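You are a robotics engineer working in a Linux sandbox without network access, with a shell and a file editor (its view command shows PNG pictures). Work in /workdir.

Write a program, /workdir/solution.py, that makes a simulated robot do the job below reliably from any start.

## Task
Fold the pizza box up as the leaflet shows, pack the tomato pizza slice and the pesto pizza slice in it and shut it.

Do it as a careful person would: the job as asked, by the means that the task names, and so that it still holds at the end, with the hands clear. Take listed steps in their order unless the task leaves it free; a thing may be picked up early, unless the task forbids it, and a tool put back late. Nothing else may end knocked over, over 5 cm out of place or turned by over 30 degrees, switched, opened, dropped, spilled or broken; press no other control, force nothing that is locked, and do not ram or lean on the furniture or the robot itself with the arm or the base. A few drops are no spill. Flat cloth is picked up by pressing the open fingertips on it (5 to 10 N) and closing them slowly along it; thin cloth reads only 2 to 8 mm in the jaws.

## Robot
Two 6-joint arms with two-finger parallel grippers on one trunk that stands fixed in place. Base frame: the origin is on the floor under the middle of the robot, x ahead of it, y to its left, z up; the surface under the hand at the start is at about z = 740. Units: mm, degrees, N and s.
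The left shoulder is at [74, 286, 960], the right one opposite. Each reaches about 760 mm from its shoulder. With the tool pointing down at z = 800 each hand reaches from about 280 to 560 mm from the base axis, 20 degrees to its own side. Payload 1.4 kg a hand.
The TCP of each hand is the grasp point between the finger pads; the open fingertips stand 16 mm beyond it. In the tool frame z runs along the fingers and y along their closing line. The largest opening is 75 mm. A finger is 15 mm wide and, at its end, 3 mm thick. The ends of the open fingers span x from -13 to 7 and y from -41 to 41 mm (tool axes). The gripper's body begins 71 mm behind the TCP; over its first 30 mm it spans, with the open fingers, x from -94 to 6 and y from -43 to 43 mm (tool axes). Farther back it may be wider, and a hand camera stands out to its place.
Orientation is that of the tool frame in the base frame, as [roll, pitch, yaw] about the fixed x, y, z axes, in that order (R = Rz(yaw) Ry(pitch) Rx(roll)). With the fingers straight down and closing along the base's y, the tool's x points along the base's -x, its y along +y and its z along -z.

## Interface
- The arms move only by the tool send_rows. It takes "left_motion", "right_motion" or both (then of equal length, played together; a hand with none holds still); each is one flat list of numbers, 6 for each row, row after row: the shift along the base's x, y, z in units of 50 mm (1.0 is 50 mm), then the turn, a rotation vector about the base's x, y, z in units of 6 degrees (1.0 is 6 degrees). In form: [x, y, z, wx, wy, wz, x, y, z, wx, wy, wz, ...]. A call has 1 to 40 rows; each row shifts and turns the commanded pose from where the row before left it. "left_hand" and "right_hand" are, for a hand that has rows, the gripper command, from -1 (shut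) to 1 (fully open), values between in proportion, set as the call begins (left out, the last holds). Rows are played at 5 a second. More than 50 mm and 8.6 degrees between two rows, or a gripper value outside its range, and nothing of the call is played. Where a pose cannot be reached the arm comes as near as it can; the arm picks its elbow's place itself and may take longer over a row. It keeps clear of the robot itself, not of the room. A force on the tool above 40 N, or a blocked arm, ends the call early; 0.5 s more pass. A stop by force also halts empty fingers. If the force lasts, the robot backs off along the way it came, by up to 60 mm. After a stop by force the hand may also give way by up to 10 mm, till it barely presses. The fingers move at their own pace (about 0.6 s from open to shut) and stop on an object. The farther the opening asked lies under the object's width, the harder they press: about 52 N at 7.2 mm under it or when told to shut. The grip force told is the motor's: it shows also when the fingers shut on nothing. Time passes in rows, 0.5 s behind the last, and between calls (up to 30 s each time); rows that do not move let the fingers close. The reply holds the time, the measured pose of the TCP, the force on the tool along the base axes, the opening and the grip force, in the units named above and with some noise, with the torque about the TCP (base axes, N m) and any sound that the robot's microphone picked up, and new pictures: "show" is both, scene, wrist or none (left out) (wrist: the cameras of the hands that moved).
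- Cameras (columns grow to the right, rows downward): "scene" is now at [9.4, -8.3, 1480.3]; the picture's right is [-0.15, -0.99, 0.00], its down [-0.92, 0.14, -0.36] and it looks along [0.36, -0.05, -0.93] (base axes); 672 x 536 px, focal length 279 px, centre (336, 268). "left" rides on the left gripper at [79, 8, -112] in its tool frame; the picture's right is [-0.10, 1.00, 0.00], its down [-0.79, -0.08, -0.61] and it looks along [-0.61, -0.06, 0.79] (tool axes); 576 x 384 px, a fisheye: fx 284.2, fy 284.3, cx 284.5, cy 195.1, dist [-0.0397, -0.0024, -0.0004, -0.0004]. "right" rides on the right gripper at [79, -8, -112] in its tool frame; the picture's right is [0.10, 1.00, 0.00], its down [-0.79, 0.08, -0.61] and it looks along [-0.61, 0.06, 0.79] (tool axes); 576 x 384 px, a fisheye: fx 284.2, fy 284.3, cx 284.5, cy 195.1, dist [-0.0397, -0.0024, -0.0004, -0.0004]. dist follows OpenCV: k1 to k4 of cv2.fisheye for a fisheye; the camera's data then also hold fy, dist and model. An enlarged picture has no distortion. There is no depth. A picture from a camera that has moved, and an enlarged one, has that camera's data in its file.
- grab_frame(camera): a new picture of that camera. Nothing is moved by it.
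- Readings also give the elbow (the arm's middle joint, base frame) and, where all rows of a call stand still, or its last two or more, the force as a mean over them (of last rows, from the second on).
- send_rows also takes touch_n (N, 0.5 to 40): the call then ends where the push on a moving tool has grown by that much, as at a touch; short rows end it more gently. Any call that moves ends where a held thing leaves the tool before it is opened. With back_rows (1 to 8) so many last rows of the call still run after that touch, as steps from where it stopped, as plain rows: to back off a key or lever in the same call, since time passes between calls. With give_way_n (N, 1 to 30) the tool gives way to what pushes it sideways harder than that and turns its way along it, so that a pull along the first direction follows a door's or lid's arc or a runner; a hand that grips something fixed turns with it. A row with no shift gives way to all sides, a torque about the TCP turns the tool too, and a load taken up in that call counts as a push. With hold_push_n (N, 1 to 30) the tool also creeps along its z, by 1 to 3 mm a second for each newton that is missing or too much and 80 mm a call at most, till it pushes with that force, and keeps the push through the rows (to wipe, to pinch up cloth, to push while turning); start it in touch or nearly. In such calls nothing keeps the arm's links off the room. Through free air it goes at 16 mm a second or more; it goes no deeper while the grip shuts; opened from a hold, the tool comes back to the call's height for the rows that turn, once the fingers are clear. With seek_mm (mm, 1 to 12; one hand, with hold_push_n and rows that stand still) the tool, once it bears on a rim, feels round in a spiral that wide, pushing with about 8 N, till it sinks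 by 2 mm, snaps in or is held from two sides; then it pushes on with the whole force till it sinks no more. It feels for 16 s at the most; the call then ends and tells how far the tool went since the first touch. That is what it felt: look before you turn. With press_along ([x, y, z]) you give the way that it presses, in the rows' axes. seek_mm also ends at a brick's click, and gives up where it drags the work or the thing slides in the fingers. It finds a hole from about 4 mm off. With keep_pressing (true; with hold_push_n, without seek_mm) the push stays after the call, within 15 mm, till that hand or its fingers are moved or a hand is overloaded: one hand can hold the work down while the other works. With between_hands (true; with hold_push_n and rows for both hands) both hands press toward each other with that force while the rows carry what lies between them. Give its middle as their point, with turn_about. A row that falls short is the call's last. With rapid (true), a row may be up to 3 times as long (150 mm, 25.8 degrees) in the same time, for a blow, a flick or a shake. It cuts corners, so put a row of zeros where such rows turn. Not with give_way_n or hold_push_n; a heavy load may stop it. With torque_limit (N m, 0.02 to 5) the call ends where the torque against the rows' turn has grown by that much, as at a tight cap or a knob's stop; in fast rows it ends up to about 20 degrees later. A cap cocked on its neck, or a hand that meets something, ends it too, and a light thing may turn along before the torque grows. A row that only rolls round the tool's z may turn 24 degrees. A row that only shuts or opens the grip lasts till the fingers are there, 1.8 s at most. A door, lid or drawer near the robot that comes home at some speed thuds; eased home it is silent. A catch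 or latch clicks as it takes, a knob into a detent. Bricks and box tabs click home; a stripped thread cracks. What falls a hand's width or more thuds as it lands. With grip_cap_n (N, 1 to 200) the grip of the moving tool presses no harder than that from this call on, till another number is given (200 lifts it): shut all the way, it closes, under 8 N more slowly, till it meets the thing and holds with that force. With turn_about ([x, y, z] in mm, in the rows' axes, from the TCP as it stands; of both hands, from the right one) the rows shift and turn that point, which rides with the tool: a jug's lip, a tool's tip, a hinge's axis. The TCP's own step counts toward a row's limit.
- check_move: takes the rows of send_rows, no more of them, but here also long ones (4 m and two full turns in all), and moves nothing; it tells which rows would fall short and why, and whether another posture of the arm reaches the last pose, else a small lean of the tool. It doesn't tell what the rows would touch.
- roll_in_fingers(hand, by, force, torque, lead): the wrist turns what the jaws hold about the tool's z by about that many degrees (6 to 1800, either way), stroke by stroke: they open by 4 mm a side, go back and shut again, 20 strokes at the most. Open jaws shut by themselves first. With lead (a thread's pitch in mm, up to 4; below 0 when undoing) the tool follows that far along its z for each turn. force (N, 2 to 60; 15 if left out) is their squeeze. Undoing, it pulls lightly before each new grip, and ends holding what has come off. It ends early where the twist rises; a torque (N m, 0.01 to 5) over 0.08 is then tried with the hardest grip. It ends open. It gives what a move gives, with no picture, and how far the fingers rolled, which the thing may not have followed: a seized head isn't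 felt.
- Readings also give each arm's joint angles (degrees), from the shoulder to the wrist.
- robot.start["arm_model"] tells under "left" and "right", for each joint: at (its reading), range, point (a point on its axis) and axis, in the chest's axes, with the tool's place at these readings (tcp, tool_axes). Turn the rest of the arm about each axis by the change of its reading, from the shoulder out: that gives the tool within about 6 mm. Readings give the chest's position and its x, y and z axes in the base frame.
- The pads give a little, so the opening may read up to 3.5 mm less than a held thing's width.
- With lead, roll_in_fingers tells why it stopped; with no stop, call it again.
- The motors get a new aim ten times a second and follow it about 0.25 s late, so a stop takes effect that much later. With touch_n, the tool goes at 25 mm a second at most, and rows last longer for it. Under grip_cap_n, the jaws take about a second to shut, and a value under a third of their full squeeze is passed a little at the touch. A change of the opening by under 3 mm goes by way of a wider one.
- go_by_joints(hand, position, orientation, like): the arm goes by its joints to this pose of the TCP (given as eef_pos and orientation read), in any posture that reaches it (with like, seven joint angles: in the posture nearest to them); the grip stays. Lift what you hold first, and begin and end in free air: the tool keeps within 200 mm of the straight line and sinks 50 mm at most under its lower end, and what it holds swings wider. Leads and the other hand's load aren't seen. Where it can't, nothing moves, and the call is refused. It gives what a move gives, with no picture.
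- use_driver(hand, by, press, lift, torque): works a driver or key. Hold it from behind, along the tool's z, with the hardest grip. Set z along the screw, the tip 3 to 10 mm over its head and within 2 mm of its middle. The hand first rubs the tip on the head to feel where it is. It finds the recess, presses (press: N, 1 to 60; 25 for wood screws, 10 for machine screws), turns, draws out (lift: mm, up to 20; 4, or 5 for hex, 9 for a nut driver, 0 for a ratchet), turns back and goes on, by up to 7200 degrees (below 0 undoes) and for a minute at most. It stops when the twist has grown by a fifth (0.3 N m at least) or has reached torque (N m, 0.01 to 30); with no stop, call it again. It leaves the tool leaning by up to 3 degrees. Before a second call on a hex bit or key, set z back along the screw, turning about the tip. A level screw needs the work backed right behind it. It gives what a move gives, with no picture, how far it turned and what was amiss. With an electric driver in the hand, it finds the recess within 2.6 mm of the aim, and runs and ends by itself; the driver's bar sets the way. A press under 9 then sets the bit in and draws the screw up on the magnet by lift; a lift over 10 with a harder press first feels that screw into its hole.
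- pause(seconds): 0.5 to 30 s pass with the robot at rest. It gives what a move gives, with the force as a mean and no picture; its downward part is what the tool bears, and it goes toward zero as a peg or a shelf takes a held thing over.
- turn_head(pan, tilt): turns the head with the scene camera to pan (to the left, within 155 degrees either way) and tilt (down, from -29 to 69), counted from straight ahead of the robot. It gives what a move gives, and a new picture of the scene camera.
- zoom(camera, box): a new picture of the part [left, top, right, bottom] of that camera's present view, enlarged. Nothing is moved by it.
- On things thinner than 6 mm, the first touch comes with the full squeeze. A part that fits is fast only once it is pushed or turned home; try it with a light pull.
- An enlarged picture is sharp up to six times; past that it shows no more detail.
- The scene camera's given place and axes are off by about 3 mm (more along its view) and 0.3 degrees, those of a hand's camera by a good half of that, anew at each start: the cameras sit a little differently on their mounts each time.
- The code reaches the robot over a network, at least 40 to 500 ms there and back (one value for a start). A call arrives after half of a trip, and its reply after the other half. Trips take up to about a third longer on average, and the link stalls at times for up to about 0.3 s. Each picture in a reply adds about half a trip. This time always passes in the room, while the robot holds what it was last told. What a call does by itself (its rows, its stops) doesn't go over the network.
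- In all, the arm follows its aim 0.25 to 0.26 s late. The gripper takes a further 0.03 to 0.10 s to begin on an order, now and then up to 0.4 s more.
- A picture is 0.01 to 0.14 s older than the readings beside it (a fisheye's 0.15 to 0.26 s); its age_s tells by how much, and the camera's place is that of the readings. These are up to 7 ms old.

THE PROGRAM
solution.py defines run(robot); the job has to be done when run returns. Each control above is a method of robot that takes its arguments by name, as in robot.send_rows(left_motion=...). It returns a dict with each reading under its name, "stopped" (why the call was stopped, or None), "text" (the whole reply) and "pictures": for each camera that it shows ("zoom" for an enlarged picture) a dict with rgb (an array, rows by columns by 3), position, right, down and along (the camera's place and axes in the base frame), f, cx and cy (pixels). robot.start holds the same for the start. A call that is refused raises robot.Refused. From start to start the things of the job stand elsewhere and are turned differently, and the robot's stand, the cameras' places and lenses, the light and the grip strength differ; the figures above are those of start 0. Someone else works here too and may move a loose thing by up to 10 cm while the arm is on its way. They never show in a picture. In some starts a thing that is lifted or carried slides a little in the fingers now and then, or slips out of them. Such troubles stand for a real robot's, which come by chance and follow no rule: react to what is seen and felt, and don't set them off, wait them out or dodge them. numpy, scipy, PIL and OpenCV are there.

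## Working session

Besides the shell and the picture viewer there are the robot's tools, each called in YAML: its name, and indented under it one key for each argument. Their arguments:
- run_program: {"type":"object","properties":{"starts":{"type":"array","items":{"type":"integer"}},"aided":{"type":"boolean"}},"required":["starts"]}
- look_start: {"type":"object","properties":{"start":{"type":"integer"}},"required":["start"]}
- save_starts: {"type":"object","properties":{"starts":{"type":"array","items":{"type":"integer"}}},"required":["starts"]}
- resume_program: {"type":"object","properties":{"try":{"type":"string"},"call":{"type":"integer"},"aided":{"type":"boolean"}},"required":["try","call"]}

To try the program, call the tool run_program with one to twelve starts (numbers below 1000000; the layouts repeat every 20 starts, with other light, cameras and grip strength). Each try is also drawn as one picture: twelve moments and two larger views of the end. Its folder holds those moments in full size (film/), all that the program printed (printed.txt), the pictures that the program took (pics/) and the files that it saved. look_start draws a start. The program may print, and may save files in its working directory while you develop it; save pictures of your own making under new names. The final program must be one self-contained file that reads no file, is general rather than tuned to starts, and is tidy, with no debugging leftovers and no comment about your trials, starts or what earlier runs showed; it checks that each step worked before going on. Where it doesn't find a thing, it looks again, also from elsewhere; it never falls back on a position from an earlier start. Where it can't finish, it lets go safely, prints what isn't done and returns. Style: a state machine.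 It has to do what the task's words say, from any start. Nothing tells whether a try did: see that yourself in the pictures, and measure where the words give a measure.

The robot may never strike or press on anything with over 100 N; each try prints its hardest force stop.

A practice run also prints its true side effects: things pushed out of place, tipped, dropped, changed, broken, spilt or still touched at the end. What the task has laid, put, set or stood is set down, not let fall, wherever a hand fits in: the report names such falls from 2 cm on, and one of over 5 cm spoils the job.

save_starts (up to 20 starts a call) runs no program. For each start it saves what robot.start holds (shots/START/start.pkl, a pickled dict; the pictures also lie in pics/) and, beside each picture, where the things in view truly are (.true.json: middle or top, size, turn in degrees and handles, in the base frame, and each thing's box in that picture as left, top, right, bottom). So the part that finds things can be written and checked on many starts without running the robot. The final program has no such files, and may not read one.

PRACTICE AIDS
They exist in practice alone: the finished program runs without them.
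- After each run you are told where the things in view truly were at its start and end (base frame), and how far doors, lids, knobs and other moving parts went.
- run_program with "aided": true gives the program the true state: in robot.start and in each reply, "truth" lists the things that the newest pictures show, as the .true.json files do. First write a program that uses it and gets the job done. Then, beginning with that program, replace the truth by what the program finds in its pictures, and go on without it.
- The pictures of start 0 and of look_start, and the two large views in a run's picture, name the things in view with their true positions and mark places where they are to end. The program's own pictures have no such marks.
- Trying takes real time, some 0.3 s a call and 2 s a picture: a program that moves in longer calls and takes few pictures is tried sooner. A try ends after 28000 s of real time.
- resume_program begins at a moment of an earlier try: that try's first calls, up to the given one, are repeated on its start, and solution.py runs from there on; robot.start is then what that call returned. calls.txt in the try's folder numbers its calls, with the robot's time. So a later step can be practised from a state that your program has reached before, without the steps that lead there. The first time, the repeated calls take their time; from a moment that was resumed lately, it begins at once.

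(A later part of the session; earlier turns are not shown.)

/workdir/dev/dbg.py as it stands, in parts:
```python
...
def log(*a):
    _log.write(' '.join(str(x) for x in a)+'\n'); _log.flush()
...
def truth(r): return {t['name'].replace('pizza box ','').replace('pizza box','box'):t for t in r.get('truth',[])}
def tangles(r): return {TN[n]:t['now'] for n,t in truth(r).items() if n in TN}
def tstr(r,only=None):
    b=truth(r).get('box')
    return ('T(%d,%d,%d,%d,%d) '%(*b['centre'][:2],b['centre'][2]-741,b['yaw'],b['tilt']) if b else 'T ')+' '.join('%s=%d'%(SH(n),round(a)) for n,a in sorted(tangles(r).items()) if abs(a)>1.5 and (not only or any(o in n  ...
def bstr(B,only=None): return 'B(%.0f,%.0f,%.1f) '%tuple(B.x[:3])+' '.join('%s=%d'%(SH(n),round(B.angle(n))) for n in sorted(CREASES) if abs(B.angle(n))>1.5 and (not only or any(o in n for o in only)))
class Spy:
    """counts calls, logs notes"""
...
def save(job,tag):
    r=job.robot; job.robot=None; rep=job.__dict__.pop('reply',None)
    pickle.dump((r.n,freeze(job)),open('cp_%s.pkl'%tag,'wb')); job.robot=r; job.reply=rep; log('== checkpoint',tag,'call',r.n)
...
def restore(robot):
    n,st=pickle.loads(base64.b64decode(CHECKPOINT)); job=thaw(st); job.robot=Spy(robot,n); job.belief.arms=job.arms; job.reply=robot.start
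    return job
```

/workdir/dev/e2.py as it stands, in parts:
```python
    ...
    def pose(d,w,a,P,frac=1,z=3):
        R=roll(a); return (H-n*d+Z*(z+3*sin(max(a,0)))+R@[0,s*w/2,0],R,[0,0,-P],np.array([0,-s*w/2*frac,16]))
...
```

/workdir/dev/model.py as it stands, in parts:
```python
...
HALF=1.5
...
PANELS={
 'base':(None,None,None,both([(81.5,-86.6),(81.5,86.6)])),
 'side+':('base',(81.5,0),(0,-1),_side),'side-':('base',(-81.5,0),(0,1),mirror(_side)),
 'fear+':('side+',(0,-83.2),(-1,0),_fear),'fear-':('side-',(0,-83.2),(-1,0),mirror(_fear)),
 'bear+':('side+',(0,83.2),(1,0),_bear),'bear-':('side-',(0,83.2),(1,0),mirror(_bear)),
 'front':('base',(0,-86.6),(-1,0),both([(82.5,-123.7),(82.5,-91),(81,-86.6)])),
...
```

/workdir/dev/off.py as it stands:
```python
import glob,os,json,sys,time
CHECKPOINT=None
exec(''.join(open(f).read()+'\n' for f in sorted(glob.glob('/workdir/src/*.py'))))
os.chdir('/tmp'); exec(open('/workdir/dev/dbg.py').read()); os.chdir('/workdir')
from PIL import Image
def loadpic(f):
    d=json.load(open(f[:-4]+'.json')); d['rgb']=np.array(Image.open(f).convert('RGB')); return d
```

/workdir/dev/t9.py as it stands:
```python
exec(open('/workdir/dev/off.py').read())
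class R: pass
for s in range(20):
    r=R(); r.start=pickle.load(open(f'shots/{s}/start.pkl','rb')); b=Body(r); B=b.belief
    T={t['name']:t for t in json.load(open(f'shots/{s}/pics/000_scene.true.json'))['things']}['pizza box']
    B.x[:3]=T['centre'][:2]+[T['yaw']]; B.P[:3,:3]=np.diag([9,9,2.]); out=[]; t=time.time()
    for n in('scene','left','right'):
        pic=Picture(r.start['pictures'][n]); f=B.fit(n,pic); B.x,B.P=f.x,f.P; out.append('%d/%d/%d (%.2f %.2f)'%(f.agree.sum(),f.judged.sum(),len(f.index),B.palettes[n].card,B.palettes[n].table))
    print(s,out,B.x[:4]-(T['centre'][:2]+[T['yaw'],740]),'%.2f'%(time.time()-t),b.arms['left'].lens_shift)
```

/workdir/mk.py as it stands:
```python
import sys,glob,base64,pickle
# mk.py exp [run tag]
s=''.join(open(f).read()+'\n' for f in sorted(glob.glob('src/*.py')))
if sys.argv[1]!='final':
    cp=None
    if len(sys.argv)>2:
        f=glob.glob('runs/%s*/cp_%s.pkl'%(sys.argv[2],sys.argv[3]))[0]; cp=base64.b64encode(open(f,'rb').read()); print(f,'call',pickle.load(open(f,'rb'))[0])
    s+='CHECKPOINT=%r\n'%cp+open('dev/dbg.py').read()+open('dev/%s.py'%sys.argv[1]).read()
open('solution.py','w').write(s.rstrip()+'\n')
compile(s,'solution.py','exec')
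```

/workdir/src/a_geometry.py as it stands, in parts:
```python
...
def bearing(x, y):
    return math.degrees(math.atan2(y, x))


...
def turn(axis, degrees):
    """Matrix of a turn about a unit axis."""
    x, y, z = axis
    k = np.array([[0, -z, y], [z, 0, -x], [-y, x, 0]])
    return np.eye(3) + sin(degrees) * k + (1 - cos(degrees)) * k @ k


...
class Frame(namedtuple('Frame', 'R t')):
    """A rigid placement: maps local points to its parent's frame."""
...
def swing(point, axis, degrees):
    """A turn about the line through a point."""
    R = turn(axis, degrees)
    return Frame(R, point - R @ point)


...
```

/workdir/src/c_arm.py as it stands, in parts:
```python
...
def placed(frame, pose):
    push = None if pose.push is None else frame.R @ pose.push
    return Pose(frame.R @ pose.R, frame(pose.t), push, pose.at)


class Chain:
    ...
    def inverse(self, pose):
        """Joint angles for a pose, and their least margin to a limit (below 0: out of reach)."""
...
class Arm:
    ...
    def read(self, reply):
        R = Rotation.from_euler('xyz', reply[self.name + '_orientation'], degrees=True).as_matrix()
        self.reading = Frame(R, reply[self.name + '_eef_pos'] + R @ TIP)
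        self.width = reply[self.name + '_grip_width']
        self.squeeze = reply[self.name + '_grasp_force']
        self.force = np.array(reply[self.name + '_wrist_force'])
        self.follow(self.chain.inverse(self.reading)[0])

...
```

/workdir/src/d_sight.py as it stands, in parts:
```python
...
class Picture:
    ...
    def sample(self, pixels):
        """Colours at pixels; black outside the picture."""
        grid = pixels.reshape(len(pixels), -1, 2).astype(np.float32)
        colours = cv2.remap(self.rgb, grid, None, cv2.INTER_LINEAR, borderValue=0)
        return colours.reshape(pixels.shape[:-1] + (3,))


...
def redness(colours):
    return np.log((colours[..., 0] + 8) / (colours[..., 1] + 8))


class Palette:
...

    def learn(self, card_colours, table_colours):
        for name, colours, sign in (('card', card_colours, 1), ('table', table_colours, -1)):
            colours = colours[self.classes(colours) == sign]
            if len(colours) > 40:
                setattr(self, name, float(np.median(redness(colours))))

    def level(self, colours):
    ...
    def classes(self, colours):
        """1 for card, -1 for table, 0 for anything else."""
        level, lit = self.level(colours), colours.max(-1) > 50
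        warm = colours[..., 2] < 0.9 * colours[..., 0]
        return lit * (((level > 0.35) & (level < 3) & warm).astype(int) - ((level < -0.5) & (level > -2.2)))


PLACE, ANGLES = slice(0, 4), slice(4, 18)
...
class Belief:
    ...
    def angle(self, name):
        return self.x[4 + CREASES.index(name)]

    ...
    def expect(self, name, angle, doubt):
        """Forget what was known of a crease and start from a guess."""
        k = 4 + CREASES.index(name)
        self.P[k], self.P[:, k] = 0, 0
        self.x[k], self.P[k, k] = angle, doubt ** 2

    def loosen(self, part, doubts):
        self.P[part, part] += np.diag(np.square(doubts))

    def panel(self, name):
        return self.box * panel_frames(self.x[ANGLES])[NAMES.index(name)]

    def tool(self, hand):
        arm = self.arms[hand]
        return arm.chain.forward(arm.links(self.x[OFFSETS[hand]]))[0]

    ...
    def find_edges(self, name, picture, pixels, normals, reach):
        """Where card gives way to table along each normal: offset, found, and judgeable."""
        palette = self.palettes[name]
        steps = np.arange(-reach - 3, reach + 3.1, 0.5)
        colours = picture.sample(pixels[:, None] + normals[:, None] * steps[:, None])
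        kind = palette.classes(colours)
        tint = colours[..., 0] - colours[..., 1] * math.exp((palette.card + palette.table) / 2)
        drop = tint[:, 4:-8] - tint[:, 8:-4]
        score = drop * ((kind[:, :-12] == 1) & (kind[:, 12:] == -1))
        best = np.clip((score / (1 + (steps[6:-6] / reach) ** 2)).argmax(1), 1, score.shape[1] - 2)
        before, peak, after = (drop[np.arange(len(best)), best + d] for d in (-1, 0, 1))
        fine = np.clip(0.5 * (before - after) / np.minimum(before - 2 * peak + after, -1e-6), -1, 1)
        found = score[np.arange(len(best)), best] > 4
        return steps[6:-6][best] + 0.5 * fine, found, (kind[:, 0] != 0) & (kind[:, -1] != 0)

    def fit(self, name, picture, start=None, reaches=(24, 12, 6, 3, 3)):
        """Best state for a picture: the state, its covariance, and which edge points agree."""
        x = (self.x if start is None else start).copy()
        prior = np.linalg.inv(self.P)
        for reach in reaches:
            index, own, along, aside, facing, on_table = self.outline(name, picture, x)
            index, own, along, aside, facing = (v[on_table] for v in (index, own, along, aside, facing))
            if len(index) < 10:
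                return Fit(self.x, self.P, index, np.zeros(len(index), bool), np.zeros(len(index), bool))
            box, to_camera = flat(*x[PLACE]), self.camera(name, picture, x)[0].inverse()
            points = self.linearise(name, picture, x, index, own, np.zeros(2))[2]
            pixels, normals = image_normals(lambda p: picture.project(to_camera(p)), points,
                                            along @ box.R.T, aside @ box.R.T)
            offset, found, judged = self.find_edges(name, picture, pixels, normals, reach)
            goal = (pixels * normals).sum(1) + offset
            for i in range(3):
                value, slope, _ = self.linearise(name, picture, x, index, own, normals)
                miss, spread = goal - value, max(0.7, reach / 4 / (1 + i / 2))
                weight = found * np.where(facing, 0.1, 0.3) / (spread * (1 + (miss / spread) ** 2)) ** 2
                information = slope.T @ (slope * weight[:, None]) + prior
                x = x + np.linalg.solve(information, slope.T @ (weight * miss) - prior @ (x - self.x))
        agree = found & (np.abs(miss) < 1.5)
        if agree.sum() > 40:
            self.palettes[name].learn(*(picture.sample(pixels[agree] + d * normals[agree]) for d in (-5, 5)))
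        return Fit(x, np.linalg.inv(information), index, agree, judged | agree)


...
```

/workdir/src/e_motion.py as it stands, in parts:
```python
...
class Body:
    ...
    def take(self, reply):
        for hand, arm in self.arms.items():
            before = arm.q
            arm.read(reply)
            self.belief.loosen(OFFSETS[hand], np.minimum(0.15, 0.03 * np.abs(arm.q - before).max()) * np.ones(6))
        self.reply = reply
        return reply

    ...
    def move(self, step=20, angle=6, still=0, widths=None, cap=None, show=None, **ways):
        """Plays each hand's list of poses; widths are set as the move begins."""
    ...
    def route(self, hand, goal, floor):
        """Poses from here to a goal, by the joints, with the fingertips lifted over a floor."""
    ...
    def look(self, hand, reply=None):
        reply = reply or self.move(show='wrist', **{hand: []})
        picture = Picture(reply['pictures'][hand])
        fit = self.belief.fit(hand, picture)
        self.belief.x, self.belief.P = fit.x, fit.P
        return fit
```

```bash
cd /workdir; python3 - <<'EOF'
s=open('src/d_sight.py').read()
s=s.replace('''    def learn(self, card_colours, table_colours):
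        for name, colours, sign in (('card', card_colours, 1), ('table', table_colours, -1)):
            colours = colours[self.classes(colours) == sign]
            if len(colours) > 40:
                setattr(self, name, float(np.median(redness(colours))))
''','''    def learn(self, colours):
        """Takes the two hues from colours of which most are card or table."""
        hues = redness(colours[colours.max(-1) > 70])
        card, table = self.card, self.table
        for _ in range(4):
            parts = [hues[np.abs(hues - hue) < (card - table) / 2] for hue in (card, table)]
            if min(map(len, parts)) < 40:
                return
            card, table = map(np.median, parts)
        if card - table > 0.2:
            self.card, self.table = float(card), float(table)
''')
s=s.replace('''        warm = colours[..., 2] < 0.9 * colours[..., 0]
        return lit * (((level > 0.35) & (level < 3) & warm).astype(int) - ((level < -0.5) & (level > -2.2)))''','''        return lit * (((level > 0.35) & (level < 3)).astype(int) - ((level < -0.5) & (level > -2.2)))''')
s=s.replace('''        kind = palette.classes(colours)
''','''        palette.learn(colours[:, [0, -1]])
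        kind = palette.classes(colours)
''')
s=s.replace('''        if agree.sum() > 40:
            self.palettes[name].learn(*(picture.sample(pixels[agree] + d * normals[agree]) for d in (-5, 5)))
''','')
s=s.replace("reaches=(24, 12, 6, 3, 3)","reaches=(48, 32, 20, 12, 6, 3, 3)")
open('src/d_sight.py','w').write(s)
EOF
python3 dev/t9.py | cut -c1-150
cat > src/f_folds.py <<'EOF'
# --------------------------------------------------------------------------- folding a flat panel up

LENGTH = {'side': 36.5, 'wing': 29.0, 'flap': 28.6, 'inner': 33.5}


class Grasp(namedtuple('Grasp', 'flip pitch')):
    """Hand poses with the jaws across a crease.

    In a crease's frame the origin is on the hinge, +x points to the panel that is folded and
    +z up. A positive roll leans the hand the way the panel folds.
    """

    def axes(self, roll):
        down = np.array([self.flip * Y, self.flip * X, -Z]).T
        return turn(-Y, roll) @ turn(X, self.pitch) @ down

    def heel(self):
        """How far the pitch puts a fingertip's corner below its middle."""
        return 6 * abs(sin(self.pitch))

    def astride(self, inner, width, roll, height=0.0, press=None, share=1.0):
        """The inner fingertip at x = inner and some height over the card, or pressing on it."""
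        R = self.axes(roll)
        tip = vec(inner, 0, HALF + height + self.heel() + 3 * sin(max(roll, 0)))
        at = -self.flip * Y * width / 2
        return Pose(R, tip - R @ at, None if press is None else -Z * press, at * share)

    def under(self, outer, width, roll, push=None):
        """The outer fingertip at the point outer = (x, z)."""
        R = self.axes(roll)
        return Pose(R, vec(outer[0], 0, outer[1]) - R @ Y * self.flip * width / 2, push)


def raised(pose, height):
    return Pose(pose.R, pose.t + Z * height)


def drawn_back(pose, distance):
    return Pose(pose.R, pose.t - pose.R @ Z * distance)

EOF
cat > dev/x1.py <<'EOF'
class Job(Body):
    def crease(s,name,along=0):
        p=PANELS[name]; n=np.cross(Z,p.axis)
        return s.belief.panel(p.parent)*Frame(np.array([n,-p.axis,Z]).T,p.hinge-p.axis*along)
    def see(s,h,tag='',reply=None):
        f=s.look(h,reply); log(tag,'see',s.robot.n,h[0],'%d/%d'%(f.agree.sum(),f.judged.sum()),bstr(s.belief),'|',tstr(s.reply))
    def cheat(s):
        for n,a in tangles(s.reply).items(): s.belief.expect(n,a,2)
    def do(s,h,C,tag,*way,width=None,pic=True,**k):
        r=s.move(**{h:[placed(C,p) for p in way]},widths=None if width is None else {h:width},show='wrist' if pic and tag else None,**k)
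        if tag:
            t=C.inverse()*s.belief.tool(h); a=s.arms[h]; y=t.R@Y*np.sign(t.R[0,1])
            log('  ',tag,s.robot.n,'in',t.t-y*a.width/2,'w',a.width,'g',a.squeeze,'roll %.0f'%bearing(y[0],y[2]),'F',C.R.T@a.force,tstr(r,s.only))
    def here(s,h,C): return Pose(*(C.inverse()*s.belief.tool(h)))
    def choose(s,h,C,poses,pitches=(0,)):
        best=max(((min(s.arms[h].chain.inverse(placed(C,p))[1] for p in poses(g)),g) for g in [Grasp(f,p) for f in(1,-1) for p in pitches]),key=lambda v:min(v[0],10)-abs(v[1].pitch)*.2+v[0]*.01)
        log('  choose',best); return best[1]
    def visit(s,h,C,pose,width,floor=800):
        s.move(**{h:s.route(h,placed(C,pose),floor)},widths={h:width},step=40,angle=8)
    def release(s,h,C,name,guess,view,doubt=8):
        p=s.here(h,C); s.do(h,C,'',raised(p,4),drawn_back(raised(p,4),30),view,step=12)
        s.belief.loosen(PLACE,[3,3,1,0]); s.belief.expect(name,guess,doubt); s.see(h,'after')
    def strokes(s,h,name,along=0):
        s.only=[name]; L=LENGTH[name.strip('+-')]; C=s.crease(name,along); d=70-L
        g=s.choose(h,C,lambda g:[g.astride(-d,75,-3,55),g.astride(-d,75,14),g.astride(-3,36,32)],(0,-10,10,-20,20))
        s.visit(h,C,g.astride(-d,75,-3,55),75,790); s.see(h); C=s.crease(name,along)
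        s.do(h,C,'',g.astride(-d,75,-3,8)); s.see(h); C=s.crease(name,along)
        s.do(h,C,'',g.astride(-d,75,-3,-2)); s.do(h,C,'',g.astride(-d,75,-3,0,14,.7))
        s.do(h,C,'shut',g.astride(-d,68,-3,0,14,.8),width=0,cap=8,still=3)
        w=s.arms[h].width; s.do(h,C,'',g.astride(-d,w,-2,0,22))
        s.do(h,C,'roll',g.astride(-d,w,14,0,22,1.2),width=w-10,cap=18)
        s.do(h,C,'',g.astride(-d,75,14,0,5),width=75,still=1)
        s.release(h,C,name,7,g.astride(-20,75,0,45),3); C=s.crease(name,along); w=L+11.5
        s.do(h,C,'',g.astride(-3,w,-2,8),width=w); s.see(h); C=s.crease(name,along)
        s.do(h,C,'',g.astride(-3,w,-2,-2)); s.do(h,C,'',g.astride(-3,w,-2,0,16,.8))
        s.do(h,C,'shut',g.astride(-3,L+1.5,-2,0,18,.9),width=L-9,cap=14,still=3)
        s.do(h,C,'roll',g.astride(-1,L,8,0,20),g.astride(-1,L,20,0,18),g.astride(-1,L,32,0,14),cap=18,angle=4)
        s.do(h,C,'',g.astride(-1,L+14,32,0,3),width=L+14,cap=200)
        s.release(h,C,name,16,g.astride(-20,w,0,45),5)
    def pinch(s,h,name,along=0,lean=22,end=36):
        s.only=[name]; L=LENGTH[name.strip('+-')]; C=s.crease(name,along); th=s.belief.angle(name)
        def plan(g,th):
            edge=vec(L*cos(th)+1.5*sin(th),L*sin(th)-1.5*cos(th)); depth=min((edge[1]+1.5-3*sin(lean)-g.heel()-1)/cos(lean),22)
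            O=edge-depth*vec(sin(lean),cos(lean)); m=90-lean-th; wf=depth*np.tan(np.radians(m))+3/cos(m); return O,wf
        def poses(g):
            O,wf=plan(g,th); p=g.under(O,wf,-lean); return [g.under(O+(8,25),wf+10,-lean),p,placed(swing(0*X,-Y,lean+end),p)]
        g=s.choose(h,C,poses,(0,-10,10,-20,20)); O,wf=plan(g,th); w=wf+10
        s.visit(h,C,g.under(O+(10,14),w,-lean),w,770); s.see(h); C=s.crease(name,along); O,wf=plan(g,s.belief.angle(name)); log('  plan',O,wf)
        s.do(h,C,'under',g.under(O+(7,1),w,-lean),g.under(O+(-1,0),w,-lean),step=8)
        s.do(h,C,'pinch',g.under(O,wf,-lean,-4*Z),width=0,cap=200,still=3)
        p=s.here(h,C); arc=lambda a,F:Pose(*placed(swing(0*X,-Y,a),p)[:2],-Z*F)
        s.do(h,C,'turn',*[arc(a,5) for a in np.linspace(0,lean+end,8)[1:]],angle=5)
        if getattr(s,'hold',0): s.take(s.robot.pause(seconds=s.hold))
        s.do(h,C,'back',*[arc(a,5) for a in np.linspace(lean+end,lean+end-35,5)[1:]],angle=5)
        s.do(h,C,'',s.here(h,C),width=30)
        s.release(h,C,name,63,g.astride(-45,30,0,65))
    def lever(s,h,name,goal,along=0,hold=0):
        s.only=[name]; L=LENGTH[name.strip('+-')]; C=s.crease(name,along); r=L*.65; inner=-L-6
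        def at(g,th,press=None,height=0):
            o=vec(r*cos(th)+1.5*sin(th)-inner,r*sin(th)-1.5*cos(th)-3); w=np.linalg.norm(o); return g.astride(inner,w,bearing(*o),height,press,.8),w
        g=s.choose(h,C,lambda g:[g.astride(inner,75,20,40)]+[at(g,t)[0] for t in(90,120,goal)],(0,-10,10,-20,20))
        s.visit(h,C,g.astride(inner,75,20,22),75,795); s.see(h); C=s.crease(name,along)
        s.do(h,C,'',g.astride(inner,75,20,-2)); s.do(h,C,'',g.astride(inner,75,20,0,12))
        for th in(60,90,115,135,goal):
            p,w=at(g,th,20); s.do(h,C,'lever %d %.0f'%(th,w),p,width=w,cap=200,step=5,angle=3)
        if hold: s.take(s.robot.pause(seconds=hold))
        for th in(115,70):
            p,w=at(g,th,10); s.do(h,C,'',p,width=w,step=8)
        s.release(h,C,name,goal-60,g.astride(-60,w,0,75))
def begin(robot):
    if CHECKPOINT: return restore(robot)
    j=Job(Spy(robot)); B=j.belief; r=j.robot.grab_frame(camera='scene'); T=truth(r)['box']; B.x[:3]=T['centre'][:2]+[T['yaw']]; B.P[:3,:3]=np.diag([2,2,.5]); return j
def run(robot):
    j=begin(robot)
    try: main(j)
    except Trouble as e: log('TROUBLE',e)
EOF
cat > dev/y1.py <<'EOF'
exec_=None
def main(j):
    j.strokes('left','side+'); j.pinch('left','side+'); save(j,'a')
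    j.lever('left','side+',140); j.lever('left','side+',140,hold=30); j.lever('left','side+',160); save(j,'b')
    j.strokes('left','side-'); j.pinch('left','side-');  save(j,'c'); j.lever('left','side-',150); save(j,'d')
EOF
sed -i "s#open('dev/%s.py'%sys.argv\[1\]).read()#open('dev/x1.py').read()+open('dev/%s.py'%sys.argv[1]).read()#" mk.py; python3 mk.py y1; echo 'cat $(ls -d runs/*|tail -1)/log.txt' > L; chmod +x L
```

```text
0 ['175/221/368 (0.17 -0.08)', '215/251/260 (0.18 -0.09)', '192/235/278 (0.16 -0.10)'] [-0.2 -0.4 -0.6  0.2] 0.36 [-0.9 -1.1  0.4]
1 ['272/313/363 (0.25 -0.01)', '283/306/364 (0.19 -0.08)', '237/280/285 (0.17 -0.08)'] [-3.4 -0.4  0.1 -0.3] 0.35 [-0.4 -0.  -1.2]
2 ['298/344/365 (0.16 -0.11)', '224/259/280 (0.19 -0.08)', '229/294/345 (0.16 -0.10)'] [ 1.9  1.  -0.1  0.3] 0.34 [-2.8 -1.7  0.6]
3 ['175/201/367 (0.20 -0.09)', '222/257/286 (0.13 -0.17)', '91/157/158 (0.20 -0.06)'] [-2.5  0.6  0.1 -0. ] 0.33 [ 1.  -0.6 -3.1]
4 ['267/301/365 (0.13 -0.13)', '294/334/361 (0.11 -0.16)', '195/218/224 (0.15 -0.09)'] [ 2.9 -0.7 -0.4  0.1] 0.37 [ 2.1 -0.8 -0.9]
5 ['203/243/365 (0.16 -0.09)', '202/241/246 (0.15 -0.13)', '217/257/320 (0.18 -0.08)'] [ 0.2 -0.8  0.9  0.1] 0.35 [ 1.7  0.1 -1.7]
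6 ['317/362/366 (0.17 -0.11)', '266/306/317 (0.20 -0.09)', '130/151/159 (0.18 -0.08)'] [ 0.5  1.6 -0.4 -0.3] 0.32 [-0.7  1.7  1.4]
7 ['228/256/367 (0.18 -0.07)', '12/246/339 (0.21 -0.08)', '243/282/307 (0.20 -0.07)'] [ 1.4  0.4 -0.1 -0.1] 0.35 [-0.8  2.1 -0.2]
8 ['173/215/367 (0.15 -0.13)', '199/236/237 (0.17 -0.11)', '63/67/73 (0.13 -0.13)'] [ 0.9  0.3 -0.5  0.2] 0.28 [-0.1  1.5 -3. ]
9 ['201/242/366 (0.11 -0.15)', '214/246/246 (0.13 -0.15)', '209/259/330 (0.22 -0.04)'] [ 0.2 -2.   0.5  0. ] 0.33 [-1.6  1.  -0.2]
10 ['252/292/365 (0.16 -0.13)', '253/286/292 (0.18 -0.11)', '279/315/318 (0.11 -0.17)'] [-1.4  0.1  0.2 -0.6] 0.34 [-0.3 -0.8 -0.8]
11 ['190/231/366 (0.24 -0.02)', '220/250/257 (0.18 -0.10)', '196/234/247 (0.14 -0.12)'] [-5.  -1.3  0.  -0.7] 0.30 [ 0.6  1.8 -1.7]
12 ['260/306/365 (0.23 -0.06)', '269/308/363 (0.21 -0.07)', '8/137/237 (0.15 -0.08)'] [-1.7 -0.   0.2  0. ] 0.33 [ 2.4 -2.5 -1.2]
13 ['314/359/365 (0.17 -0.12)', '297/335/360 (0.17 -0.13)', '86/234/240 (0.19 -0.07)'] [-2.  -2.   0.1 -0.2] 0.32 [ 0.5  0.8 -1.7]
14 ['278/324/365 (0.16 -0.12)', '297/329/367 (0.22 -0.07)', '131/144/150 (0.13 -0.12)'] [-0.9 -1.5 -0.   0.1] 0.29 [1.6 0.6 0.1]
15 ['280/329/365 (0.13 -0.16)', '324/360/367 (0.14 -0.16)', '159/196/199 (0.11 -0.14)'] [-1.3 -1.2  0.4  0. ] 0.32 [ 0.3 -2.2 -0.8]
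16 ['266/308/365 (0.22 -0.04)', '282/318/364 (0.20 -0.06)', '150/177/181 (0.17 -0.08)'] [ 2.  -0.1 -0.6 -0.2] 0.30 [-1.8  0.   1.9]
17 ['289/334/365 (0.17 -0.10)', '298/335/366 (0.17 -0.10)', '167/192/195 (0.16 -0.09)'] [-0.1 -0.2 -0.2 -0. ] 0.31 [ 0.8  0.1 -2.7]
18 ['314/360/365 (0.15 -0.13)', '264/299/357 (0.20 -0.08)', '269/304/355 (0.13 -0.15)'] [-1.8  0.9  0.2 -0. ] 0.33 [-1.5 -1.4  0. ]
19 ['262/305/365 (0.16 -0.12)', '264/303/339 (0.16 -0.13)', '267/319/334 (0.13 -0.13)'] [-0.8  1.1 -0.7 -0.6] 0.34 [ 2.   1.1 -0. ]
```

run_program:
  starts: [6]
  aided: true

```text
start 6: the program ran to its end; ended at 230 s after 116 calls; force stops 0; side effects: none; picture: runs/026_start6/film.png
truly, at the start (base frame, mm): pizza box middle [356.0, 120.0, 741.0], turned 1.0 degrees; tomato pizza slice middle [458.0, -245.0, 763.0], turned -113.0 degrees; pizza box inside top [356.0, 122.0, 743.0], turned 1.0 degrees; pesto pizza slice middle [547.0, -290.0, 763.0], turned -120.0 degrees; pizza box lid flap middle [352.0, 421.0, 741.0], turned to 0.0 degrees (shut 90.0, open 0.0); pizza box lid middle [353.0, 326.0, 741.0], turned to 0.0 degrees (shut 90.0, open 0.0); pizza box right lid wing middle [444.0, 330.0, 741.0], turned to 0.0 degrees (shut 90.0, open 0.0); pizza box left lid wing middle [262.0, 327.0, 741.0], turned to 0.0 degrees (shut 90.0, open 0.0); slim beaker middle [400.0, -790.0, 796.0], turned -90.0 degrees; pizza box back wall middle [354.0, 226.0, 741.0], turned to -0.0 degrees (shut 90.0, open 0.0); pizza box right back ear middle [454.0, 226.0, 741.0], turned to 0.0 degrees (shut 90.0, open 0.0); beaker ring middle [256.0, -839.0, 748.0], turned -82.0 degrees; pizza box left back ear middle [255.0, 223.0, 741.0], turned to 0.0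 degrees (shut 90.0, open 0.0); spacer tube middle [430.0, -900.0, 790.0], turned -90.0 degrees; leaflet middle [656.0, 231.0, 873.0], turned -80.0 degrees; serving board middle [502.0, -267.0, 746.0], turned -116.0 degrees
truly, at the end (base frame, mm): pizza box middle [326.0, 114.0, 742.0], turned -3.0 degrees; tomato pizza slice middle [458.0, -245.0, 763.0], turned -113.0 degrees; pizza box inside top [326.0, 115.0, 743.0], turned -3.0 degrees; pesto pizza slice middle [547.0, -290.0, 763.0], turned -120.0 degrees; pizza box left side middle [226.0, 120.0, 742.0], turned to 0.1 degrees (shut 90.0, open 0.0); pizza box right side middle [417.0, 108.0, 758.0], turned to 59.7 degrees (shut 90.0, open 0.0); pizza box front wall middle [320.0, 9.0, 742.0], turned to 0.5 degrees (shut 90.0, open 0.0); pizza box back wall middle [332.0, 219.0, 741.0], turned to -0.0 degrees (shut 90.0, open 0.0); pizza box wall top middle [318.0, -13.0, 742.0], turned to -0.0 degrees (shut 90.0, open 0.0); pizza box left front ear middle [220.0, 14.0, 742.0], turned to 0.3 degrees (shut 90.0, open 0.0); pizza box left back ear middle [233.0, 224.0, 742.0], turned to 0.6 degrees (shut 90.0, open 0.0); pizza box right front ear middle [410.0, 2.0, 757.0], turned to -0.0 degrees (shut 90.0, open 0.0); pizza box inner wall middle [317.0, -35.0, 742.0], turned to -0.0 degrees (shut 90.0, open 0.0); pizza box right back ear middle [423.0, 212.0, 757.0], turned to 0.1 degrees (shut 90.0, open 0.0); pizza box lid middle [338.0, 319.0, 741.0], turned to 0.0 degrees (shut 90.0, open 0.0); pizza box left lid wing middle [248.0, 327.0, 742.0], turned to 0.0 degrees (shut 90.0, open 0.0)
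truly, parts that move: pizza box lid flap turns from 90 (shut) to 0 (open) degrees: 0 at the start, 0 to 0 on the way, 0 at the end; pizza box lid turns from 90 (shut) to 0 (open) degrees: 0 at the start, -0.3 to 0 on the way, 0 at the end; pizza box right lid wing turns from 90 (shut) to 0 (open) degrees: 0 at the start, 0 to 0.1 on the way, 0.1 at the end; pizza box left lid wing turns from 90 (shut) to 0 (open) degrees: 0 at the start, 0 to 0 on the way, 0 at the end; pizza box back wall turns from 90 (shut) to 0 (open) degrees: -0 at the start, -0 to 0.3 on the way, -0 at the end; pizza box right back ear turns from 90 (shut) to 0 (open) degrees: 0 at the start, 0 to 0.2 on the way, 0.1 at the end; pizza box left back ear turns from 90 (shut) to 0 (open) degrees: 0 at the start, 0 to 0.6 on the way, 0.6 at the end; pizza box right side turns from 90 (shut) to 0 (open) degrees: 0 at the start, 0 to 121.3 on the way, 59.7 at the end
```

```bash
cd /workdir; ./L
```

```text
  NOTE 1 taken
  choose (28.496578358171114, Grasp(flip=1, pitch=0))
 see 3 l 154/187 B(357,120,0.8)  | T(356,120,0,1,0) 
 see 5 l 102/135 B(358,120,0.9)  | T(356,120,0,1,0) 
   shut 8 in [-29.    0.   -1.2] w 64.8 g 9.1 roll -2 F [ 0.2  1.  11.8] T(358,120,0,1,0) 
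   roll 10 in [-30.    0.1  -1.3] w 61.7 g 12.8 roll 13 F [ 1.6  1.2 18.1] T(358,120,0,1,0) side+=29
after see 13 l 144/170 B(356,118,0.8) side+=7 | T(356,121,0,1,0) side+=9
 see 15 l 117/134 B(357,117,0.8) side+=7 | T(356,121,0,1,0) side+=9
   shut 18 in [-3.8  0.8 -3.1] w 37.8 g 10.9 roll -3 F [ 0.2  0.5 17.3] T(356,121,0,1,0) side+=9
   roll 19 in [-1.8  1.7 -0.6] w 33.1 g 14.4 roll 31 F [ 0.9 -0.3 13.9] T(356,121,0,1,0) side+=43
after see 22 l 147/178 B(355,118,0.7) side+=17 | T(354,121,1,1,0) side+=17
  choose (np.float64(14.041005657244966), Grasp(flip=-1, pitch=-20))
 see 25 l 195/211 B(358,116,0.8) side+=20 | T(354,121,1,1,0) side+=17
  plan [31.3  2.7] 14.61040136128383
   under 26 in [ 8.4 -0.1 11.1] w 23.4 g 0.1 roll -22 F [ 2.2 -0.4 -0.2] T(353,121,0,0,0) side+=17
   pinch 27 in [13.3 -1.1 18.8] w 3.5 g 54.6 roll -25 F [0.  1.2 7.9] T(349,120,0,1,0) side+=47
   turn 28 in [-9.2 -2.3 27.2] w 2.1 g 54.9 roll 33 F [-2.  -0.7  8.6] T(361,117,0,1,0) side+=121
   back 29 in [ 8.9 -7.5 31.4] w 2.1 g 55.1 roll -1 F [-1.2  1.1  7.1] T(365,114,0,1,0) side+=88
after see 32 l 174/181 B(359,112,-0.0) side+=63 | T(356,114,0,0,0) side+=62
== checkpoint a call 32
  choose (np.float64(52.80131431361153), Grasp(flip=1, pitch=0))
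 see 35 l 126/151 B(359,112,0.2) side+=64 | T(356,114,0,0,0) side+=62
   lever 60 58 38 in [-46.   -2.   -3.3] w 56.7 g 0.0 roll 16 F [ 0.7  0.5 15.5] T(350,114,0,-1,0) side+=62
   lever 90 49 39 in [-43.1   0.4  -3.6] w 48.3 g 0.0 roll 24 F [ 1.5 -0.6 18.5] T(346,115,0,-2,0) side+=69
   lever 115 39 40 in [-41.    0.2  -4.4] w 37.8 g 0.0 roll 29 F [ 3.1  0.4 16.2] T(339,116,0,-3,0) side+=75
   lever 135 31 41 in [-36.5  -2.   -2. ] w 30.3 g 0.0 roll 29 F [ 3.  1. 15.] T(333,116,0,-3,0) side+=77
   lever 140 29 42 in [-34.9  -3.2  -0.4] w 28.2 g 0.0 roll 29 F [ 3.5  0.2 13.8] T(330,116,0,-3,0) side+=72
after see 46 l 12/167 B(359,112,0.1) side+=80 | T(326,116,0,-3,0) side+=62
  choose (np.float64(52.76826342458469), Grasp(flip=1, pitch=0))
 see 48 l 10/146 B(359,112,0.0) side+=80 | T(326,116,0,-3,0) side+=62
   lever 60 58 51 in [-47.1  -0.6  -2.7] w 57.0 g 0.1 roll 16 F [ 0.5 -0.1 17.8] T(328,115,0,-3,0) side+=62
   lever 90 49 52 in [-46.2   2.2  -2.6] w 47.2 g 0.1 roll 23 F [-0.1 -0.9 20.6] T(329,115,0,-3,0) side+=62
   lever 115 39 53 in [-47.5   3.4  -3.5] w 39.3 g 0.0 roll 28 F [ 0.7 -1.1 17.7] T(329,115,0,-3,0) side+=69
   lever 135 31 54 in [-41.    0.7  -0.7] w 30.1 g 0.1 roll 28 F [ 2.2 -0.5 18.3] T(322,116,0,-4,0) side+=69
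   lever 140 29 55 in [-39.2  -0.5   0.5] w 29.1 g 5.3 roll 29 F [ 1.5  1.1 17.5] T(321,116,0,-4,0) side+=63
after see 60 l 10/164 B(358,112,-0.0) side+=80 | T(320,116,0,-4,0) side+=61
  choose (np.float64(52.687839649802356), Grasp(flip=1, pitch=0))
 see 62 l 5/147 B(358,113,-0.3) side+=80 | T(320,116,0,-4,0) side+=61
   lever 60 58 65 in [-47.4   0.2  -2.9] w 57.7 g 0.0 roll 16 F [ 0.4  0.6 18.6] T(322,115,0,-4,0) side+=61
   lever 90 49 66 in [-46.6   3.   -2.8] w 48.1 g 0.1 roll 23 F [ 0.6  0.3 20.5] T(323,115,0,-4,0) side+=61
   lever 115 39 67 in [-47.4   4.1  -3.1] w 38.4 g 0.0 roll 27 F [-0.9 -0.3 21. ] T(323,115,0,-4,0) side+=63
   lever 135 31 68 in [-42.5   1.9  -0.5] w 30.7 g 1.6 roll 28 F [ 1.6 -0.5 19.8] T(318,117,0,-5,0) side+=63
   lever 160 22 69 in [-41.5   0.3   1.8] w 23.3 g 10.6 roll 19 F [ 0.2  1.  18.9] T(318,115,0,-4,0) side+=62
after see 73 l 71/181 B(351,111,-2.0) side+=102 | T(317,115,0,-4,0) side+=60
== checkpoint b call 73
  choose (np.float64(25.527145528753636), Grasp(flip=-1, pitch=0))
 see 75 l 1/141 B(350,111,-1.9) side+=102 | T(317,115,0,-4,0) side+=60
 see 77 l 0/121 B(350,111,-1.9) side+=102 | T(317,115,0,-4,0) side+=60
   shut 80 in [-26.1  -0.2   4.2] w 69.5 g 5.7 roll -1 F [-0.4  0.1 17.7] T(317,115,0,-4,0) 
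   roll 82 in [-25.1  -2.    1.3] w 58.6 g 0.0 roll 14 F [ 1.5 -0.8 20.3] T(317,115,0,-4,0) 
after see 85 l 59/160 B(350,110,-1.7) side+=101 side-=7 | T(317,115,0,-4,0) side+=60
 see 87 l 45/126 B(350,110,-1.8) side+=101 side-=7 | T(317,115,0,-4,0) side+=60
   shut 90 in [9.7 0.3 1.6] w 30.6 g 5.3 roll -1 F [ 1.5 -0.9 19.9] T(317,114,0,-4,0) 
   roll 91 in [ 6.9 -1.2 -0.3] w 27.0 g 0.1 roll 31 F [ 3.1 -1.4 11.2] T(316,114,0,-4,0) 
after see 94 l 58/166 B(349,110,-1.9) side+=100 side-=17 | T(318,115,0,-4,0) side+=60
  choose (np.float64(19.185612194676736), Grasp(flip=-1, pitch=0))
  NOTE 95 left hand out of reach, approached as far as the arm can: row 4 (row 4: the arm would meet the robot's body; short by 12.0 mm and 7.0 degrees)
 see 96 l 57/145 B(348,111,-2.2) side+=100 side-=16 | T(318,115,0,-4,0) side+=60
  plan [32.1  0.6] 16.05924809323358
   under 97 in [-7.   2.8 23.3] w 26.0 g 0.0 roll -15 F [0.4 0.7 0.3] T(318,115,0,-4,0) 
   pinch 98 in [14.1 -0.8 15.1] w 0.0 g 41.2 roll -13 F [0.1 0.2 0.3] T(318,115,0,-4,0) 
  NOTE 99 left hand out of reach, approached as far as the arm can: row 16 (row 16: joint 4 at its end (1 is at the shoulder); short by 4.0 mm and 4.0 degrees)
   turn 99 in [-28.9   9.3  20.3] w 0.0 g 41.3 roll 43 F [ 3.1 -2.1  0.6] T(318,115,0,-4,0) 
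   back 100 in [-4.9  5.  30.2] w 0.0 g 41.2 roll 13 F [-1.5  0.5 -0.9] T(318,115,0,-4,0) 
after see 103 l 53/154 B(348,112,-2.9) side+=101 side-=63 | T(318,115,0,-4,0) side+=60
== checkpoint c call 103
  choose (np.float64(22.102651360628784), Grasp(flip=-1, pitch=0))
 see 105 l 47/142 B(348,113,-2.8) side+=100 side-=63 | T(318,115,0,-4,0) side+=60
   lever 60 58 108 in [-51.2  11.5   1.1] w 57.2 g 0.0 roll 20 F [ 1.3 -0.4  9.6] T(318,115,0,-4,0) 
   lever 90 49 109 in [-50.7  11.8   1.2] w 47.9 g 0.0 roll 27 F [ 5.6 -1.6  8.6] T(316,115,0,-4,0) 
   lever 115 39 110 in [-50.1  11.6   0.4] w 38.5 g 0.1 roll 32 F [ 4.6 -1.2  7.9] T(315,114,0,-4,0) 
   lever 135 31 111 in [-49.  13.   1.] w 29.6 g 0.1 roll 32 F [ 4.2 -0.1  8.4] T(315,114,0,-4,0) 
   lever 150 25 112 in [-50.3  11.2  -0.8] w 24.1 g 0.0 roll 28 F [1.  0.2 8.9] T(316,114,0,-4,0) 
after see 116 l 67/168 B(350,115,-2.6) side+=100 side-=85 | T(326,114,1,-3,0) side+=60
== checkpoint d call 116
```

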